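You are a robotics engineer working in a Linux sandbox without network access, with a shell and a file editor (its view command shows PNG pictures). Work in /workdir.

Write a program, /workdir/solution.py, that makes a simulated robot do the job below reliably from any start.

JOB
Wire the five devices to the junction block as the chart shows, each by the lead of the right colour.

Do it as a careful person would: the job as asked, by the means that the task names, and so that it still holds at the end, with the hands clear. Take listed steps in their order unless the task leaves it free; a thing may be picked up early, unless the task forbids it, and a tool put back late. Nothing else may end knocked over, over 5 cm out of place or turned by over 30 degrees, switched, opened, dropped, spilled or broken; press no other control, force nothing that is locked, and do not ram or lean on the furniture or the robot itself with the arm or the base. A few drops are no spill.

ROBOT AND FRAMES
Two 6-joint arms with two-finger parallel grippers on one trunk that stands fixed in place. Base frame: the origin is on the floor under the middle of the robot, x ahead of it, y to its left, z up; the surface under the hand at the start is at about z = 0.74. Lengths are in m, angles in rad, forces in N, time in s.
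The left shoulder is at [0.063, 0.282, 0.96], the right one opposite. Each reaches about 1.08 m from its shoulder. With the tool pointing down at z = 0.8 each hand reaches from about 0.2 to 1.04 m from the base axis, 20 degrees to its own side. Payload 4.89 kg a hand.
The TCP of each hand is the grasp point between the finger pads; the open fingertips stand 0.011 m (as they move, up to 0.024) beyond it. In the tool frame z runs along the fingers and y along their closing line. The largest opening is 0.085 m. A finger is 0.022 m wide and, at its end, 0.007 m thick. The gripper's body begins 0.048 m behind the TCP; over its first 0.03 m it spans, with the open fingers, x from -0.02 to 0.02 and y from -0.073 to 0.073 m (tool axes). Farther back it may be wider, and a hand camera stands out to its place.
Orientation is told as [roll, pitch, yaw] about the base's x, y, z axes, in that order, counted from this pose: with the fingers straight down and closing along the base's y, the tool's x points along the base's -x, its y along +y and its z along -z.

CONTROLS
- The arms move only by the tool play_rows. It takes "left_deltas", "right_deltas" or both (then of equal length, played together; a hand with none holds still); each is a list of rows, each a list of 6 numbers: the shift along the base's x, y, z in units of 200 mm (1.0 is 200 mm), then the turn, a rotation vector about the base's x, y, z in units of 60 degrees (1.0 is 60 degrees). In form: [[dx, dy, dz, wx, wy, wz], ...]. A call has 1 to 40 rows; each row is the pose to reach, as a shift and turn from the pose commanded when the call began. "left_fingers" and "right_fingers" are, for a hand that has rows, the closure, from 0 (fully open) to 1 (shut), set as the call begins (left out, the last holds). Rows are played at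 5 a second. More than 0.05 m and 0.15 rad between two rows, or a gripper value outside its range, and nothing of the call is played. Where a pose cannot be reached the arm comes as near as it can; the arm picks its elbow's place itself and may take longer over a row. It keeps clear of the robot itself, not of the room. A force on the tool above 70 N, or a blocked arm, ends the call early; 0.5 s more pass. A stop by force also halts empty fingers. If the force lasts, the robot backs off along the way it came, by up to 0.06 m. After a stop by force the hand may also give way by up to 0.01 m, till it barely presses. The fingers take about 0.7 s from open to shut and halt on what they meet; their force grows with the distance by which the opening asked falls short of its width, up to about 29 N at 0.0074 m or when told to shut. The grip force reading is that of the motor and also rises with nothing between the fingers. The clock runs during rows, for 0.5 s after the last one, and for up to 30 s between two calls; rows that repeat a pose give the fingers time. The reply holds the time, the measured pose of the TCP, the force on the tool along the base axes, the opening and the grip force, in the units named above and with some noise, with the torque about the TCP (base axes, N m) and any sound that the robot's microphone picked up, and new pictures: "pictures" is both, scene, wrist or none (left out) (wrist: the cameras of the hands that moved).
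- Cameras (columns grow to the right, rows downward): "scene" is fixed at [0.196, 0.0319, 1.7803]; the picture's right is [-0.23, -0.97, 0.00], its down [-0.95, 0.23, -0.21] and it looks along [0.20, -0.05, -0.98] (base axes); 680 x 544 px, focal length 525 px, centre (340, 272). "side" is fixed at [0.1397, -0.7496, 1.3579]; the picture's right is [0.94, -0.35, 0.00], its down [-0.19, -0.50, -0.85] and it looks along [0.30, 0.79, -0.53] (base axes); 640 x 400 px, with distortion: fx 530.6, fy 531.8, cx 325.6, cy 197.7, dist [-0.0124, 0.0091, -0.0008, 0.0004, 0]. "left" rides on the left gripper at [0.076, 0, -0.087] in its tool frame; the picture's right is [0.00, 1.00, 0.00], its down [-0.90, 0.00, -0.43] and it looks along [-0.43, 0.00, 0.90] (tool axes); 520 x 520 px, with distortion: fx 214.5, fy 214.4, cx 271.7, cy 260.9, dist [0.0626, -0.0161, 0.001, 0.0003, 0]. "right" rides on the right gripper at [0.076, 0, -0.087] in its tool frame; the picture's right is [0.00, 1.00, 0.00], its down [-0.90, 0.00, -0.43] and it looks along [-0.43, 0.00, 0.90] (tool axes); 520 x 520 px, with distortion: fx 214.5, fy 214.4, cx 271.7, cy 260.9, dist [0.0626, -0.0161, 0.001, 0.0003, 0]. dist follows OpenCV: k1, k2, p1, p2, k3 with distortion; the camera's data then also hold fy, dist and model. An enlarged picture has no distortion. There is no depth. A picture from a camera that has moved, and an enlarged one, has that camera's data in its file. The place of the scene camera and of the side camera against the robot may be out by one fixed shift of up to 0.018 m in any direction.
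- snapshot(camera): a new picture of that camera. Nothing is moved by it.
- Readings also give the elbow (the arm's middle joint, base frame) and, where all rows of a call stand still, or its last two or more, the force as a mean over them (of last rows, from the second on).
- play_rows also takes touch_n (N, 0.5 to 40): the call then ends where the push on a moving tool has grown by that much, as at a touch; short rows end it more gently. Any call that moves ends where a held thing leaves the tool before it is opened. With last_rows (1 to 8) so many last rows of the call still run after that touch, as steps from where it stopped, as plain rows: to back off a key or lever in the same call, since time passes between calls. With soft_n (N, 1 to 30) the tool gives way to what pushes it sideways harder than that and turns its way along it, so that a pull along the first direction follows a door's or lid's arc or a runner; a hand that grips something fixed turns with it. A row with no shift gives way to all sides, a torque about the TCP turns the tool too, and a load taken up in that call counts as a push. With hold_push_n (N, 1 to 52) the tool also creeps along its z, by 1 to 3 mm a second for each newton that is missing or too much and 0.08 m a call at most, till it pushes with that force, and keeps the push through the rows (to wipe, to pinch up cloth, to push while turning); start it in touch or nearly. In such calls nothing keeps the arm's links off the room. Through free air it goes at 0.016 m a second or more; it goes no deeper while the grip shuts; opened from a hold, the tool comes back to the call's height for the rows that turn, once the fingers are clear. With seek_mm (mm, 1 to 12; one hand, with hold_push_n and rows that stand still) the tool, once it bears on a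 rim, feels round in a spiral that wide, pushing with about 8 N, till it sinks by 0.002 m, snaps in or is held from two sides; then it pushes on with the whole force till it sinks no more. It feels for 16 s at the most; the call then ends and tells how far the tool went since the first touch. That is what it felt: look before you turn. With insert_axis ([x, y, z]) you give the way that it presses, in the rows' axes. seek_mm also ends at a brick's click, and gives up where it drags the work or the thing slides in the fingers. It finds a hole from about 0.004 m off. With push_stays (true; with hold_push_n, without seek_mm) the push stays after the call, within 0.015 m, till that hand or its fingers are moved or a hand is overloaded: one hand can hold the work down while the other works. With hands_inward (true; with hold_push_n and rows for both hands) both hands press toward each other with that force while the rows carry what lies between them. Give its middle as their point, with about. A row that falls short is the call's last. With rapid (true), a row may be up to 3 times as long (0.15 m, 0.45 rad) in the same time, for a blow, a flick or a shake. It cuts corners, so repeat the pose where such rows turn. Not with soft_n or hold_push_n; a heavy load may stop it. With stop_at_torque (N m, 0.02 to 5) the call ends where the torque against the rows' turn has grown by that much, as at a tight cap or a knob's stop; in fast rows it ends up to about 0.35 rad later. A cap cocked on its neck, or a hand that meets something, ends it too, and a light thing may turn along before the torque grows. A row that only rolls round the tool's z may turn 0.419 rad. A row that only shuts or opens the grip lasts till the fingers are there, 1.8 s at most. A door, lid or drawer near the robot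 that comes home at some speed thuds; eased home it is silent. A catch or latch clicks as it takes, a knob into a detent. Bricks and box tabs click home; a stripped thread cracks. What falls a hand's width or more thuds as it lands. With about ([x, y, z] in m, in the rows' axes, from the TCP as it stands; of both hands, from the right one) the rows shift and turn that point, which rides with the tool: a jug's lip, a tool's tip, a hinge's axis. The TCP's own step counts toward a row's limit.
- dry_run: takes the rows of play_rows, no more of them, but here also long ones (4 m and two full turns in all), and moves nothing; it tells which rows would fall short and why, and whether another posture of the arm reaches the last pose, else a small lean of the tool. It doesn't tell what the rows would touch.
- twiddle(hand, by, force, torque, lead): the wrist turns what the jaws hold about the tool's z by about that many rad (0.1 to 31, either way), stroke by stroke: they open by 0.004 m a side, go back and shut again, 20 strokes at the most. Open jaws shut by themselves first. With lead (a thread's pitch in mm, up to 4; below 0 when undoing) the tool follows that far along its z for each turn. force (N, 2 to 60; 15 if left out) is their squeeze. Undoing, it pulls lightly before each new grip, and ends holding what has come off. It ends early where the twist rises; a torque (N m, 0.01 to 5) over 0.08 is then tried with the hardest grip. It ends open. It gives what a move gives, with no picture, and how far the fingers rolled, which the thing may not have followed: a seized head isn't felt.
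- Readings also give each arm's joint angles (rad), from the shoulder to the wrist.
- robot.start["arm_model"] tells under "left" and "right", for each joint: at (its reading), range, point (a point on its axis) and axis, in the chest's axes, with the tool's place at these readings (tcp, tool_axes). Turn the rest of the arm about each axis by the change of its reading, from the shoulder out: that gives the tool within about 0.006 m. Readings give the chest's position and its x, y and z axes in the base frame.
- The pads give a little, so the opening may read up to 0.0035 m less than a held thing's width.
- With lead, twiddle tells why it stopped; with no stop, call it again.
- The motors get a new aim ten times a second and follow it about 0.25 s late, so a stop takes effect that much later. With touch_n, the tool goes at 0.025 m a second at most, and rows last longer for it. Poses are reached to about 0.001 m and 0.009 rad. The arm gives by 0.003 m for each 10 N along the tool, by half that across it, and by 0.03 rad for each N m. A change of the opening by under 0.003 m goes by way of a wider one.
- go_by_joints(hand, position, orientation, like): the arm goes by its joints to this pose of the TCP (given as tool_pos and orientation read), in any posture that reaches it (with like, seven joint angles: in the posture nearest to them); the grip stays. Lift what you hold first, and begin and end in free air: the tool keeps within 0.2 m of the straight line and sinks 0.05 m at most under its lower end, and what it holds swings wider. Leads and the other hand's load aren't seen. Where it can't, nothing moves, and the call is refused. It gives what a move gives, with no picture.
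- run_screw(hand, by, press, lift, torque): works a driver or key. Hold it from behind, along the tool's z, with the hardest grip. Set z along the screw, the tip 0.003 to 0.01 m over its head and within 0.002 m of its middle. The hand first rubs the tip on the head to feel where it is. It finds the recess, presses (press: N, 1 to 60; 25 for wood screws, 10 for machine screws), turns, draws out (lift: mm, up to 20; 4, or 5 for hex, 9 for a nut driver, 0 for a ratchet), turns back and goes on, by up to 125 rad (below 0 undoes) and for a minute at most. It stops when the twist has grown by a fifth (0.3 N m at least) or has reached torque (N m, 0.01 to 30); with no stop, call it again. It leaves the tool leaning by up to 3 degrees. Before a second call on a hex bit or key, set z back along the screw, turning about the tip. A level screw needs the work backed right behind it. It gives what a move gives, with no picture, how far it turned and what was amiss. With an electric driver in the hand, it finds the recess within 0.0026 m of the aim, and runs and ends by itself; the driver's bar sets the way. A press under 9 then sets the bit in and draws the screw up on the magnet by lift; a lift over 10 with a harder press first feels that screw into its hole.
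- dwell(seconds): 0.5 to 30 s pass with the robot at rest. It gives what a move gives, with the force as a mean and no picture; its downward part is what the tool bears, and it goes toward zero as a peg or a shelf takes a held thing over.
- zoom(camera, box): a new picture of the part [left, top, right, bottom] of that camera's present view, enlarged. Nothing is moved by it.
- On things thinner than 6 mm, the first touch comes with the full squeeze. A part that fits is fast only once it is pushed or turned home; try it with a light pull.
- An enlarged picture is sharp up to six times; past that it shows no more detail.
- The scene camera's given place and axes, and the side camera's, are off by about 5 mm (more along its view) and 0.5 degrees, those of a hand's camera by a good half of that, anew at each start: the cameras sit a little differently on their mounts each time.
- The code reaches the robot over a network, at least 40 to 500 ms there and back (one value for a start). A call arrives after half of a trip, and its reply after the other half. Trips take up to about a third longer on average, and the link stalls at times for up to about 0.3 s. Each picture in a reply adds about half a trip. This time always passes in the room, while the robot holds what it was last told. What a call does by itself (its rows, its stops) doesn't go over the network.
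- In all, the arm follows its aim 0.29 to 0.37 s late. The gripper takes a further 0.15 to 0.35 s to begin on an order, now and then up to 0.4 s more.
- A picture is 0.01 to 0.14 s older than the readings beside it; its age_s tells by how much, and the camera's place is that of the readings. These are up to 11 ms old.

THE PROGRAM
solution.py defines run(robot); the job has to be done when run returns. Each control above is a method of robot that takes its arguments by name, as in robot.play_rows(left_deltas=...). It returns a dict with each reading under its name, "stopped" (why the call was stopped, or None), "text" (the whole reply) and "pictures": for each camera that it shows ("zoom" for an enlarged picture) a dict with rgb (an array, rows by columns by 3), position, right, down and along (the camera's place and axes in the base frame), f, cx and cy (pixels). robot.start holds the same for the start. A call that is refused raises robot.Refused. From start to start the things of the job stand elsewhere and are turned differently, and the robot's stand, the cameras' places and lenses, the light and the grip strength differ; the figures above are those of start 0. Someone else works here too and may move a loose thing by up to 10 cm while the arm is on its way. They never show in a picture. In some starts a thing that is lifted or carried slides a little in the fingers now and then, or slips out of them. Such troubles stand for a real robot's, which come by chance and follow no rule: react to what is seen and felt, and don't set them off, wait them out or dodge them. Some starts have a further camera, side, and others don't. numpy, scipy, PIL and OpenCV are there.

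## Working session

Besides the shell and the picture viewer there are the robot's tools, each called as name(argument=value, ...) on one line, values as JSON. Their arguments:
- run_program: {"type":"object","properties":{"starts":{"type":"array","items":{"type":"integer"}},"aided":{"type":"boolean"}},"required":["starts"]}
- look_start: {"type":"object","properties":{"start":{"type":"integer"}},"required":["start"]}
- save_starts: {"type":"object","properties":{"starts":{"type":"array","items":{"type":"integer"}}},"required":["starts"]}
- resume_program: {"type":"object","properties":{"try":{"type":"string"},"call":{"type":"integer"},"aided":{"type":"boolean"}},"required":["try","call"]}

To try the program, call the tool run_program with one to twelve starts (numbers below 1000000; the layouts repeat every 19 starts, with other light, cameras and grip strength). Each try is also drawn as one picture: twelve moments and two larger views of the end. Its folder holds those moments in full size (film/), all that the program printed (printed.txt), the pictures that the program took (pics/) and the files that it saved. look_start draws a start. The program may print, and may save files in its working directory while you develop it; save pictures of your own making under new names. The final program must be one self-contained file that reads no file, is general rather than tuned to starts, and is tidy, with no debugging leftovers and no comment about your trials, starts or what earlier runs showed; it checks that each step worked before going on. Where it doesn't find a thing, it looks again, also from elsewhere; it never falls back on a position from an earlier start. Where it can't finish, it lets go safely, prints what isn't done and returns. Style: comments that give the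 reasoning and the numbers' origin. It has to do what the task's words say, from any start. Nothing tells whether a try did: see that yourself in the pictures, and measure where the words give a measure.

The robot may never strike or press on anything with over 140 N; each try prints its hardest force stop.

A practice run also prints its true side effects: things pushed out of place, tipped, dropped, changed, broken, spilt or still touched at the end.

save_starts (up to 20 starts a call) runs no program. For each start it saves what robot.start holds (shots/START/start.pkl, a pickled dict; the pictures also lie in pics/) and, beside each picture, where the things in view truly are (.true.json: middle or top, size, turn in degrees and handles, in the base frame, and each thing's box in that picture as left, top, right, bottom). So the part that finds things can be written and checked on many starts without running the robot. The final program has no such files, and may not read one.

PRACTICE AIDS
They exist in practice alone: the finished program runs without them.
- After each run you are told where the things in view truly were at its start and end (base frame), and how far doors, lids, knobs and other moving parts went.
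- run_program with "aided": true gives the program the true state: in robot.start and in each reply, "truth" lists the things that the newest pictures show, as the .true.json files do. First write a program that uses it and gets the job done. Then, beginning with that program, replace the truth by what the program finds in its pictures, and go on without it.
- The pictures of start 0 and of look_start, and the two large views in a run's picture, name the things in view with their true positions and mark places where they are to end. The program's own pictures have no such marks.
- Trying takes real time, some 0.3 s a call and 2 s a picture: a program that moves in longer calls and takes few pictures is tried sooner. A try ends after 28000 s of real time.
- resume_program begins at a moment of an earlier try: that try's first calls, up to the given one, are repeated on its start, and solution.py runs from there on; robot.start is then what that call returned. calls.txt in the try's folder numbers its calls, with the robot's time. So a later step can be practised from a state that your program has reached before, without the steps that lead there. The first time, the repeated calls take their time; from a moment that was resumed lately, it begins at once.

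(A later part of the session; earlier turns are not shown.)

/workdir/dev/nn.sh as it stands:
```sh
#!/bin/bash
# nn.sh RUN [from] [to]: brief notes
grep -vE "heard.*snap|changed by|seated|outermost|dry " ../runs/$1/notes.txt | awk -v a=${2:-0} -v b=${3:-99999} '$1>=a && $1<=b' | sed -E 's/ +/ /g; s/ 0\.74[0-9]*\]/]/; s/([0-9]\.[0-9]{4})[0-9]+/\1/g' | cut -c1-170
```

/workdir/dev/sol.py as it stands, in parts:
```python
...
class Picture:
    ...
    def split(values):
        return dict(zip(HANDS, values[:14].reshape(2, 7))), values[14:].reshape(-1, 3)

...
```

run_program(starts=[76,77,78,79,80,81,82,83,84,85,86,87], aided=true)

```text
start 76: the program ran to its end; ended at 849 s after 275 calls; force stops 0; side effects: none; picture: runs/020_start76/film.png
truly, at the start (base frame, m): yellow lead middle [0.569, 0.233, 0.743]; yellow plug middle [0.511, 0.107, 0.747], turned 101.0 degrees; yellow plug middle [0.549, 0.085, 0.747], turned 1.0 degrees; blue lead middle [0.504, -0.249, 0.745]; blue plug middle [0.489, -0.105, 0.747], turned -8.0 degrees; blue plug middle [0.536, -0.112, 0.747], turned -126.0 degrees; red lead middle [0.332, 0.068, 0.743]; red plug middle [0.297, -0.074, 0.747], turned 99.0 degrees; red plug middle [0.341, -0.078, 0.747], turned 136.0 degrees; green lead middle [0.425, 0.148, 0.743]; green plug middle [0.332, 0.036, 0.747], turned -66.0 degrees; green plug middle [0.369, 0.014, 0.747], turned 23.0 degrees; white lead middle [0.431, -0.213, 0.743]; white plug middle [0.392, -0.071, 0.747], turned 172.0 degrees; white plug middle [0.422, -0.072, 0.747], turned 76.0 degrees; wiring chart middle [0.838, 0.008, 0.873], turned -90.0 degrees
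truly, at the end (base frame, m): yellow lead middle [0.473, 0.158, 0.756]; yellow plug middle [0.595, 0.023, 0.78], turned 144.0 degrees; yellow plug middle [0.595, 0.31, 0.78], turned -97.0 degrees; blue lead middle [0.474, 0.07, 0.758]; blue plug middle [0.595, -0.076, 0.78], turned -142.0 degrees; blue plug middle [0.595, 0.22, 0.779], turned -106.0 degrees; red lead middle [0.469, -0.01, 0.758]; red plug middle [0.595, -0.143, 0.78], turned -100.0 degrees; red plug middle [0.595, 0.13, 0.78], turned 91.0 degrees; green lead middle [0.466, -0.132, 0.757]; green plug middle [0.595, -0.26, 0.78], turned -118.0 degrees; green plug middle [0.595, -0.011, 0.78], turned -158.0 degrees; white lead middle [0.466, -0.235, 0.756]; white plug middle [0.595, -0.11, 0.78], turned 67.0 degrees; white plug middle [0.595, -0.36, 0.78], turned 86.0 degrees
All five devices are wired as the chart shows.

start 77: the program ran to its end; ended at 983 s after 328 calls; force stops 0; side effects: none; picture: runs/020_start77/film.png
truly, at the start (base frame, m): yellow lead middle [0.513, 0.248, 0.743]; yellow plug middle [0.49, 0.103, 0.747], turned 127.0 degrees; yellow plug middle [0.534, 0.103, 0.747], turned 41.0 degrees; blue lead middle [0.383, -0.292, 0.745]; blue plug middle [0.313, -0.157, 0.748], turned -56.0 degrees; blue plug middle [0.373, -0.151, 0.748], turned -114.0 degrees; red lead middle [0.281, 0.188, 0.743]; red plug middle [0.247, 0.042, 0.747], turned 68.0 degrees; red plug middle [0.298, 0.047, 0.747], turned 35.0 degrees; green lead middle [0.359, 0.265, 0.745]; green plug middle [0.343, 0.119, 0.747], turned -171.0 degrees; green plug middle [0.389, 0.131, 0.748], turned -10.0 degrees; white lead middle [0.387, -0.205, 0.743]; white plug middle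 [0.46, -0.078, 0.747], turned 96.0 degrees; white plug middle [0.494, -0.107, 0.747], turned 19.0 degrees; wiring chart middle [0.785, -0.106, 0.873], turned -92.0 degrees
truly, at the end (base frame, m): yellow lead middle [0.422, 0.214, 0.756]; yellow plug middle [0.545, 0.073, 0.78], turned 92.0 degrees; yellow plug middle [0.545, 0.36, 0.78], turned 92.0 degrees; blue lead middle [0.446, 0.121, 0.762]; blue plug middle [0.545, 0.27, 0.78], turned 90.0 degrees; blue plug middle [0.544, -0.026, 0.781], turned -104.0 degrees; red lead middle [0.419, 0.045, 0.757]; red plug middle [0.545, -0.092, 0.78], turned -90.0 degrees; red plug middle [0.545, 0.18, 0.78], turned 75.0 degrees; green lead middle [0.42, -0.086, 0.759]; green plug middle [0.545, -0.21, 0.78], turned -91.0 degrees; green plug middle [0.545, 0.039, 0.78], turned -90.0 degrees; white lead middle [0.417, -0.184, 0.755]; white plug middle [0.545, -0.06, 0.78], turned 83.0 degrees; white plug middle [0.545, -0.31, 0.78], turned 91.0 degrees
All five devices are wired as the chart shows.

start 78: the program ran to its end; ended at 946 s after 312 calls; force stops 0; side effects: none; picture: runs/020_start78/film.png
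truly, at the start (base frame, m): yellow lead middle [0.406, 0.22, 0.743]; yellow plug middle [0.459, 0.084, 0.747], turned 157.0 degrees; yellow plug middle [0.497, 0.105, 0.747], turned 71.0 degrees; blue lead middle [0.367, -0.343, 0.743]; blue plug middle [0.347, -0.198, 0.747], turned 21.0 degrees; blue plug middle [0.392, -0.199, 0.747], turned 51.0 degrees; red lead middle [0.248, 0.237, 0.744]; red plug middle [0.238, 0.091, 0.747], turned 179.0 degrees; red plug middle [0.279, 0.095, 0.747], turned -175.0 degrees; green lead middle [0.294, 0.235, 0.743]; green plug middle [0.323, 0.088, 0.747], turned 103.0 degrees; green plug middle [0.362, 0.11, 0.747], turned 41.0 degrees; white lead middle [0.484, -0.19, 0.743]; white plug middle [0.47, -0.045, 0.747], turned 137.0 degrees; white plug middle [0.514, -0.047, 0.747], turned 29.0 degrees; wiring chart middle [0.786, -0.007, 0.873], turned -87.0 degrees
truly, at the end (base frame, m): yellow lead middle [0.421, 0.209, 0.757]; yellow plug middle [0.545, 0.072, 0.78], turned -88.0 degrees; yellow plug middle [0.545, 0.36, 0.78], turned 92.0 degrees; blue lead middle [0.424, 0.121, 0.759]; blue plug middle [0.545, 0.27, 0.78], turned -88.0 degrees; blue plug middle [0.545, -0.026, 0.78], turned -84.0 degrees; red lead middle [0.42, 0.044, 0.754]; red plug middle [0.545, -0.092, 0.78], turned 102.0 degrees; red plug middle [0.545, 0.18, 0.78], turned -91.0 degrees; green lead middle [0.416, -0.085, 0.756]; green plug middle [0.545, -0.21, 0.78], turned 87.0 degrees; green plug middle [0.545, 0.039, 0.78], turned -78.0 degrees; white lead middle [0.416, -0.187, 0.757]; white plug middle [0.544, -0.06, 0.78], turned -33.0 degrees; white plug middle [0.545, -0.31, 0.78], turned 88.0 degrees
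All five devices are wired as the chart shows.

start 79: the program ran to its end; ended at 1070 s after 367 calls; force stops 0; side effects: none; picture: runs/020_start79/film.png
truly, at the start (base frame, m): yellow lead middle [0.435, 0.133, 0.743]; yellow plug middle [0.433, -0.013, 0.747], turned 130.0 degrees; yellow plug middle [0.477, -0.007, 0.747], turned 54.0 degrees; blue lead middle [0.341, -0.169, 0.743]; blue plug middle [0.303, -0.029, 0.747], turned 29.0 degrees; blue plug middle [0.347, -0.024, 0.747], turned 59.0 degrees; red lead middle [0.296, 0.289, 0.744]; red plug middle [0.266, 0.138, 0.747], turned 79.0 degrees; red plug middle [0.312, 0.156, 0.748], turned -163.0 degrees; green lead middle [0.36, 0.223, 0.744]; green plug middle [0.367, 0.084, 0.747], turned 27.0 degrees; green plug middle [0.386, 0.078, 0.747], turned 6.0 degrees; white lead middle [0.488, -0.285, 0.743]; white plug middle [0.42, -0.156, 0.747], turned 159.0 degrees; white plug middle [0.461, -0.141, 0.747], turned 51.0 degrees; wiring chart middle [0.765, 0.039, 0.873], turned -93.0 degrees
truly, at the end (base frame, m): yellow lead middle [0.422, 0.212, 0.755]; yellow plug middle [0.545, 0.073, 0.78], turned -122.0 degrees; yellow plug middle [0.545, 0.36, 0.78], turned 94.0 degrees; blue lead middle [0.423, 0.121, 0.759]; blue plug middle [0.545, 0.27, 0.78], turned 90.0 degrees; blue plug middle [0.545, -0.026, 0.78], turned 89.0 degrees; red lead middle [0.419, 0.044, 0.757]; red plug middle [0.545, -0.092, 0.78], turned 84.0 degrees; red plug middle [0.545, 0.18, 0.78], turned -93.0 degrees; green lead middle [0.415, -0.082, 0.757]; green plug middle [0.544, -0.209, 0.78], turned -85.0 degrees; green plug middle [0.545, 0.039, 0.78], turned 100.0 degrees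; white lead middle [0.417, -0.187, 0.755]; white plug middle [0.545, -0.059, 0.78], turned -81.0 degrees; white plug middle [0.545, -0.31, 0.78], turned 28.0 degrees
All five devices are wired as the chart shows.

start 80: the program ran to its end; ended at 827 s after 312 calls; force stops 0; side effects: none; picture: runs/020_start80/film.png
truly, at the start (base frame, m): yellow lead middle [0.443, 0.246, 0.743]; yellow plug middle [0.419, 0.102, 0.747], turned 126.0 degrees; yellow plug middle [0.463, 0.101, 0.747], turned 40.0 degrees; blue lead middle [0.244, -0.122, 0.742]; blue plug middle [0.299, 0.013, 0.747], turned -26.0 degrees; blue plug middle [0.336, -0.009, 0.747], turned -26.0 degrees; red lead middle [0.225, 0.315, 0.739]; red plug middle [0.264, 0.177, 0.747], turned -151.0 degrees; red plug middle [0.309, 0.192, 0.747], turned -156.0 degrees; green lead middle [0.353, 0.265, 0.743]; green plug middle [0.317, 0.123, 0.747], turned 73.0 degrees; green plug middle [0.36, 0.119, 0.747], turned 49.0 degrees; white lead middle [0.498, -0.299, 0.743]; white plug middle [0.431, -0.172, 0.747], turned -177.0 degrees; white plug middle [0.47, -0.154, 0.747], turned 42.0 degrees; wiring chart middle [0.77, -0.038, 0.873], turned -86.0 degrees
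truly, at the end (base frame, m): yellow lead middle [0.421, 0.216, 0.758]; yellow plug middle [0.545, 0.073, 0.78], turned -80.0 degrees; yellow plug middle [0.545, 0.36, 0.78], turned 98.0 degrees; blue lead middle [0.424, 0.121, 0.755]; blue plug middle [0.545, 0.27, 0.78], turned 44.0 degrees; blue plug middle [0.545, -0.026, 0.78], turned -89.0 degrees; red lead middle [0.419, 0.041, 0.756]; red plug middle [0.545, -0.092, 0.78], turned 85.0 degrees; red plug middle [0.545, 0.18, 0.78], turned 92.0 degrees; green lead middle [0.415, -0.085, 0.758]; green plug middle [0.545, -0.21, 0.78], turned 108.0 degrees; green plug middle [0.545, 0.04, 0.78], turned 84.0 degrees; white lead middle [0.416, -0.179, 0.757]; white plug middle [0.545, -0.06, 0.78], turned 178.0 degrees; white plug middle [0.545, -0.31, 0.78], turned 88.0 degrees
All five devices are wired as the chart shows.

start 81: the program ran to its end; ended at 848 s after 315 calls; force stops 0; side effects: none; picture: runs/020_start81/film.png
truly, at the start (base frame, m): yellow lead middle [0.421, 0.139, 0.743]; yellow plug middle [0.388, -0.003, 0.747], turned 147.0 degrees; yellow plug middle [0.433, -0.007, 0.747], turned 28.0 degrees; blue lead middle [0.411, -0.283, 0.745]; blue plug middle [0.324, -0.161, 0.747], turned -153.0 degrees; blue plug middle [0.367, -0.148, 0.747], turned -159.0 degrees; red lead middle [0.315, 0.296, 0.743]; red plug middle [0.257, 0.16, 0.747], turned 55.0 degrees; red plug middle [0.289, 0.155, 0.747], turned 137.0 degrees; green lead middle [0.404, 0.206, 0.748]; green plug middle [0.452, 0.07, 0.747], turned -156.0 degrees; green plug middle [0.499, 0.099, 0.747], turned -134.0 degrees; white lead middle [0.5, -0.29, 0.744]; white plug middle [0.492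, -0.147, 0.747], turned 162.0 degrees; white plug middle [0.535, -0.147, 0.747], turned 165.0 degrees; wiring chart middle [0.783, -0.036, 0.873], turned -81.0 degrees
truly, at the end (base frame, m): yellow lead middle [0.422, 0.216, 0.756]; yellow plug middle [0.545, 0.073, 0.78], turned -92.0 degrees; yellow plug middle [0.545, 0.36, 0.78], turned 93.0 degrees; blue lead middle [0.425, 0.115, 0.758]; blue plug middle [0.545, 0.27, 0.78], turned 85.0 degrees; blue plug middle [0.545, -0.026, 0.78], turned -93.0 degrees; red lead middle [0.418, 0.045, 0.758]; red plug middle [0.545, -0.092, 0.78], turned -94.0 degrees; red plug middle [0.545, 0.18, 0.78], turned -98.0 degrees; green lead middle [0.417, -0.078, 0.759]; green plug middle [0.545, 0.04, 0.78], turned 28.0 degrees; green plug middle [0.545, -0.21, 0.78], turned -89.0 degrees; white lead middle [0.416, -0.186, 0.756]; white plug middle [0.544, -0.06, 0.78], turned -69.0 degrees; white plug middle [0.545, -0.31, 0.78], turned -86.0 degrees
All five devices are wired as the chart shows.

start 82: the program ran to its end; ended at 864 s after 286 calls; force stops 0; side effects: none; picture: runs/020_start82/film.png
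truly, at the start (base frame, m): yellow lead middle [0.523, 0.185, 0.743]; yellow plug middle [0.528, 0.036, 0.747], turned 159.0 degrees; yellow plug middle [0.567, 0.056, 0.747], turned 58.0 degrees; blue lead middle [0.446, -0.279, 0.743]; blue plug middle [0.436, -0.134, 0.747], turned 17.0 degrees; blue plug middle [0.48, -0.138, 0.747], turned 47.0 degrees; red lead middle [0.311, 0.17, 0.734]; red plug middle [0.352, 0.03, 0.747], turned -153.0 degrees; red plug middle [0.391, 0.05, 0.747], turned -153.0 degrees; green lead middle [0.428, 0.308, 0.743]; green plug middle [0.454, 0.165, 0.747], turned 137.0 degrees; green plug middle [0.496, 0.179, 0.747], turned 81.0 degrees; white lead middle [0.563, -0.326, 0.743]; white plug middle [0.565, -0.18, 0.747], turned 131.0 degrees; white plug middle [0.608, -0.187, 0.747], turned 23.0 degrees; wiring chart middle [0.86, -0.009, 0.873], turned -92.0 degrees
truly, at the end (base frame, m): yellow lead middle [0.523, 0.226, 0.757]; yellow plug middle [0.645, 0.073, 0.78], turned 102.0 degrees; yellow plug middle [0.645, 0.36, 0.78], turned 112.0 degrees; blue lead middle [0.524, 0.12, 0.759]; blue plug middle [0.645, 0.27, 0.78], turned -103.0 degrees; blue plug middle [0.645, -0.026, 0.78], turned -4.0 degrees; red lead middle [0.521, 0.044, 0.753]; red plug middle [0.645, -0.092, 0.78], turned -92.0 degrees; red plug middle [0.645, 0.18, 0.78], turned -90.0 degrees; green lead middle [0.516, -0.084, 0.757]; green plug middle [0.645, -0.21, 0.78], turned 94.0 degrees; green plug middle [0.645, 0.039, 0.78], turned 98.0 degrees; white lead middle [0.516, -0.182, 0.758]; white plug middle [0.645, -0.06, 0.78], turned 100.0 degrees; white plug middle [0.645, -0.31, 0.78], turned 90.0 degrees
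All five devices are wired as the chart shows.

start 83: the program ran to its end; ended at 762 s after 266 calls; force stops 0; side effects: none; picture: runs/020_start83/film.png
truly, at the start (base frame, m): yellow lead middle [0.62, 0.333, 0.743]; yellow plug middle [0.566, 0.198, 0.747], turned 114.0 degrees; yellow plug middle [0.609, 0.188, 0.747], turned 28.0 degrees; blue lead middle [0.567, -0.151, 0.743]; blue plug middle [0.479, -0.063, 0.747], turned 28.0 degrees; blue plug middle [0.495, -0.008, 0.747], turned 68.0 degrees; red lead middle [0.419, 0.121, 0.743]; red plug middle [0.356, -0.008, 0.747], turned 105.0 degrees; red plug middle [0.397, -0.025, 0.747], turned 60.0 degrees; green lead middle [0.459, 0.272, 0.744]; green plug middle [0.433, 0.126, 0.747], turned -59.0 degrees; green plug middle [0.479, 0.13, 0.747], turned 30.0 degrees; white lead middle [0.547, -0.239, 0.744]; white plug middle [0.484, -0.109, 0.747], turned 115.0 degrees; white plug middle [0.529, -0.093, 0.747], turned -163.0 degrees; wiring chart middle [0.871, 0.009, 0.873], turned -87.0 degrees
truly, at the end (base frame, m): yellow lead middle [0.522, 0.214, 0.755]; yellow plug middle [0.645, 0.073, 0.78], turned 103.0 degrees; yellow plug middle [0.645, 0.36, 0.78], turned 96.0 degrees; blue lead middle [0.525, 0.12, 0.756]; blue plug middle [0.645, 0.27, 0.78], turned -83.0 degrees; blue plug middle [0.645, -0.026, 0.78], turned 80.0 degrees; red lead middle [0.518, 0.04, 0.759]; red plug middle [0.645, -0.092, 0.78], turned -94.0 degrees; red plug middle [0.645, 0.18, 0.78], turned 92.0 degrees; green lead middle [0.516, -0.079, 0.757]; green plug middle [0.645, -0.21, 0.78], turned -91.0 degrees; green plug middle [0.645, 0.039, 0.78], turned 91.0 degrees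; white lead middle [0.517, -0.183, 0.754]; white plug middle [0.645, -0.059, 0.78], turned -89.0 degrees; white plug middle [0.645, -0.31, 0.78], turned -88.0 degrees
All five devices are wired as the chart shows.

start 84: the program ran to its end; ended at 999 s after 294 calls; force stops 0; side effects: none; picture: runs/020_start84/film.png
truly, at the start (base frame, m): yellow lead middle [0.41, 0.121, 0.746]; yellow plug middle [0.436, -0.02, 0.747], turned 163.0 degrees; yellow plug middle [0.478, -0.006, 0.747], turned 37.0 degrees; blue lead middle [0.309, -0.249, 0.743]; blue plug middle [0.291, -0.104, 0.747], turned 20.0 degrees; blue plug middle [0.335, -0.105, 0.747], turned 50.0 degrees; red lead middle [0.313, 0.121, 0.743]; red plug middle [0.286, -0.004, 0.747], turned 61.0 degrees; red plug middle [0.324, -0.026, 0.747], turned 120.0 degrees; green lead middle [0.422, 0.282, 0.743]; green plug middle [0.334, 0.165, 0.747], turned 57.0 degrees; green plug middle [0.373, 0.144, 0.747], turned 25.0 degrees; white lead middle [0.516, -0.257, 0.743]; white plug middle [0.449, -0.139, 0.747], turned -166.0 degrees; white plug middle [0.483, -0.112, 0.747], turned 57.0 degrees; wiring chart middle [0.758, 0.031, 0.873], turned -89.0 degrees
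truly, at the end (base frame, m): yellow lead middle [0.42, 0.217, 0.756]; yellow plug middle [0.545, 0.073, 0.78], turned -94.0 degrees; yellow plug middle [0.545, 0.36, 0.78], turned 111.0 degrees; blue lead middle [0.424, 0.121, 0.759]; blue plug middle [0.545, 0.27, 0.78], turned -87.0 degrees; blue plug middle [0.545, -0.026, 0.78], turned 87.0 degrees; red lead middle [0.423, 0.027, 0.76]; red plug middle [0.545, -0.092, 0.78], turned -39.0 degrees; red plug middle [0.545, 0.18, 0.78], turned 88.0 degrees; green lead middle [0.416, -0.083, 0.755]; green plug middle [0.545, -0.21, 0.78], turned 93.0 degrees; green plug middle [0.545, 0.039, 0.78], turned 94.0 degrees; white lead middle [0.418, -0.173, 0.756]; white plug middle [0.545, -0.06, 0.78], turned 29.0 degrees; white plug middle [0.545, -0.31, 0.78], turned -84.0 degrees
All five devices are wired as the chart shows.

start 85: the program ran to its end; ended at 855 s after 274 calls; force stops 0; side effects: none; picture: runs/020_start85/film.png
truly, at the start (base frame, m): yellow lead middle [0.484, 0.089, 0.743]; yellow plug middle [0.511, -0.054, 0.747], turned 144.0 degrees; yellow plug middle [0.552, -0.039, 0.747], turned 63.0 degrees; blue lead middle [0.473, -0.451, 0.743]; blue plug middle [0.398, -0.327, 0.747], turned 43.0 degrees; blue plug middle [0.439, -0.31, 0.747], turned 59.0 degrees; red lead middle [0.252, 0.23, 0.73]; red plug middle [0.317, 0.1, 0.747], turned -141.0 degrees; red plug middle [0.352, 0.128, 0.747], turned -143.0 degrees; green lead middle [0.387, 0.067, 0.743]; green plug middle [0.358, -0.079, 0.747], turned 138.0 degrees; green plug middle [0.401, -0.072, 0.747], turned 51.0 degrees; white lead middle [0.395, -0.308, 0.746]; white plug middle [0.422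, -0.166, 0.747], turned 139.0 degrees; white plug middle [0.462, -0.182, 0.747], turned 2.0 degrees; wiring chart middle [0.86, -0.111, 0.873], turned -90.0 degrees
truly, at the end (base frame, m): yellow lead middle [0.472, 0.116, 0.757]; yellow plug middle [0.595, -0.027, 0.78], turned -61.0 degrees; yellow plug middle [0.595, 0.26, 0.78], turned 92.0 degrees; blue lead middle [0.474, 0.019, 0.759]; blue plug middle [0.595, 0.17, 0.78], turned -88.0 degrees; blue plug middle [0.595, -0.126, 0.78], turned -93.0 degrees; red lead middle [0.471, -0.058, 0.753]; red plug middle [0.595, -0.192, 0.78], turned -102.0 degrees; red plug middle [0.595, 0.08, 0.78], turned -90.0 degrees; green lead middle [0.466, -0.174, 0.758]; green plug middle [0.595, -0.31, 0.779], turned -102.0 degrees; green plug middle [0.595, -0.061, 0.78], turned 84.0 degrees; white lead middle [0.464, -0.29, 0.76]; white plug middle [0.595, -0.16, 0.78], turned 89.0 degrees; white plug middle [0.595, -0.41, 0.78], turned 89.0 degrees
All five devices are wired as the chart shows.

start 86: the program ran to its end; ended at 909 s after 284 calls; force stops 0; side effects: none; picture: runs/020_start86/film.png
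truly, at the start (base frame, m): yellow lead middle [0.591, 0.346, 0.743]; yellow plug middle [0.56, 0.204, 0.747], turned 123.0 degrees; yellow plug middle [0.604, 0.201, 0.747], turned 37.0 degrees; blue lead middle [0.469, -0.058, 0.744]; blue plug middle [0.383, 0.058, 0.747], turned 31.0 degrees; blue plug middle [0.422, 0.081, 0.747], turned 33.0 degrees; red lead middle [0.38, 0.294, 0.743]; red plug middle [0.365, 0.149, 0.747], turned 110.0 degrees; red plug middle [0.408, 0.151, 0.747], turned 141.0 degrees; green lead middle [0.48, 0.231, 0.743]; green plug middle [0.515, 0.089, 0.747], turned 143.0 degrees; green plug middle [0.556, 0.106, 0.747], turned 69.0 degrees; white lead middle [0.525, -0.139, 0.744]; white plug middle [0.57, 0.002, 0.747], turned 149.0 degrees; white plug middle [0.612, -0.024, 0.747], turned 152.0 degrees
truly, at the end (base frame, m): yellow lead middle [0.521, 0.316, 0.757]; yellow plug middle [0.645, 0.173, 0.78], turned 156.0 degrees; yellow plug middle [0.645, 0.46, 0.78], turned 92.0 degrees; blue lead middle [0.525, 0.22, 0.756]; blue plug middle [0.645, 0.074, 0.78], turned 96.0 degrees; blue plug middle [0.645, 0.37, 0.78], turned -90.0 degrees; red lead middle [0.522, 0.139, 0.763]; red plug middle [0.645, 0.28, 0.78], turned 95.0 degrees; red plug middle [0.645, 0.007, 0.78], turned 89.0 degrees; green lead middle [0.516, 0.018, 0.757]; green plug middle [0.645, -0.11, 0.779], turned -101.0 degrees; green plug middle [0.645, 0.139, 0.78], turned 94.0 degrees; white lead middle [0.517, -0.084, 0.754]; white plug middle [0.645, 0.04, 0.78], turned 90.0 degrees; white plug middle [0.644, -0.21, 0.779], turned 7.0 degrees
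All five devices are wired as the chart shows.

start 87: the program ran to its end; ended at 919 s after 298 calls; force stops 0; side effects: none; picture: runs/020_start87/film.png
truly, at the start (base frame, m): yellow lead middle [0.495, 0.202, 0.743]; yellow plug middle [0.479, 0.059, 0.747], turned 44.0 degrees; yellow plug middle [0.513, 0.056, 0.747], turned 49.0 degrees; blue lead middle [0.301, -0.162, 0.743]; blue plug middle [0.273, -0.019, 0.747], turned 24.0 degrees; blue plug middle [0.317, -0.017, 0.747], turned 54.0 degrees; red lead middle [0.421, 0.121, 0.743]; red plug middle [0.355, -0.012, 0.747], turned 49.0 degrees; red plug middle [0.399, -0.02, 0.747], turned 74.0 degrees; green lead middle [0.301, 0.242, 0.743]; green plug middle [0.321, 0.097, 0.747], turned 134.0 degrees; green plug middle [0.363, 0.11, 0.747], turned 63.0 degrees; white lead middle [0.451, -0.338, 0.743]; white plug middle [0.426, -0.195, 0.747], turned 141.0 degrees; white plug middle [0.469, -0.194, 0.747], turned 33.0 degrees; wiring chart middle [0.763, -0.026, 0.873], turned -90.0 degrees
truly, at the end (base frame, m): yellow lead middle [0.422, 0.224, 0.756]; yellow plug middle [0.545, 0.073, 0.78], turned 93.0 degrees; yellow plug middle [0.545, 0.36, 0.78], turned 98.0 degrees; blue lead middle [0.424, 0.119, 0.759]; blue plug middle [0.545, 0.27, 0.78], turned -103.0 degrees; blue plug middle [0.545, -0.026, 0.78], turned -91.0 degrees; red lead middle [0.419, 0.042, 0.756]; red plug middle [0.545, -0.092, 0.78], turned 92.0 degrees; red plug middle [0.545, 0.18, 0.78], turned 91.0 degrees; green lead middle [0.416, -0.084, 0.757]; green plug middle [0.545, -0.21, 0.78], turned -92.0 degrees; green plug middle [0.545, 0.04, 0.78], turned -79.0 degrees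; white lead middle [0.417, -0.185, 0.753]; white plug middle [0.545, -0.06, 0.78], turned -86.0 degrees; white plug middle [0.544, -0.31, 0.779], turned 23.0 degrees
All five devices are wired as the chart shows.
```

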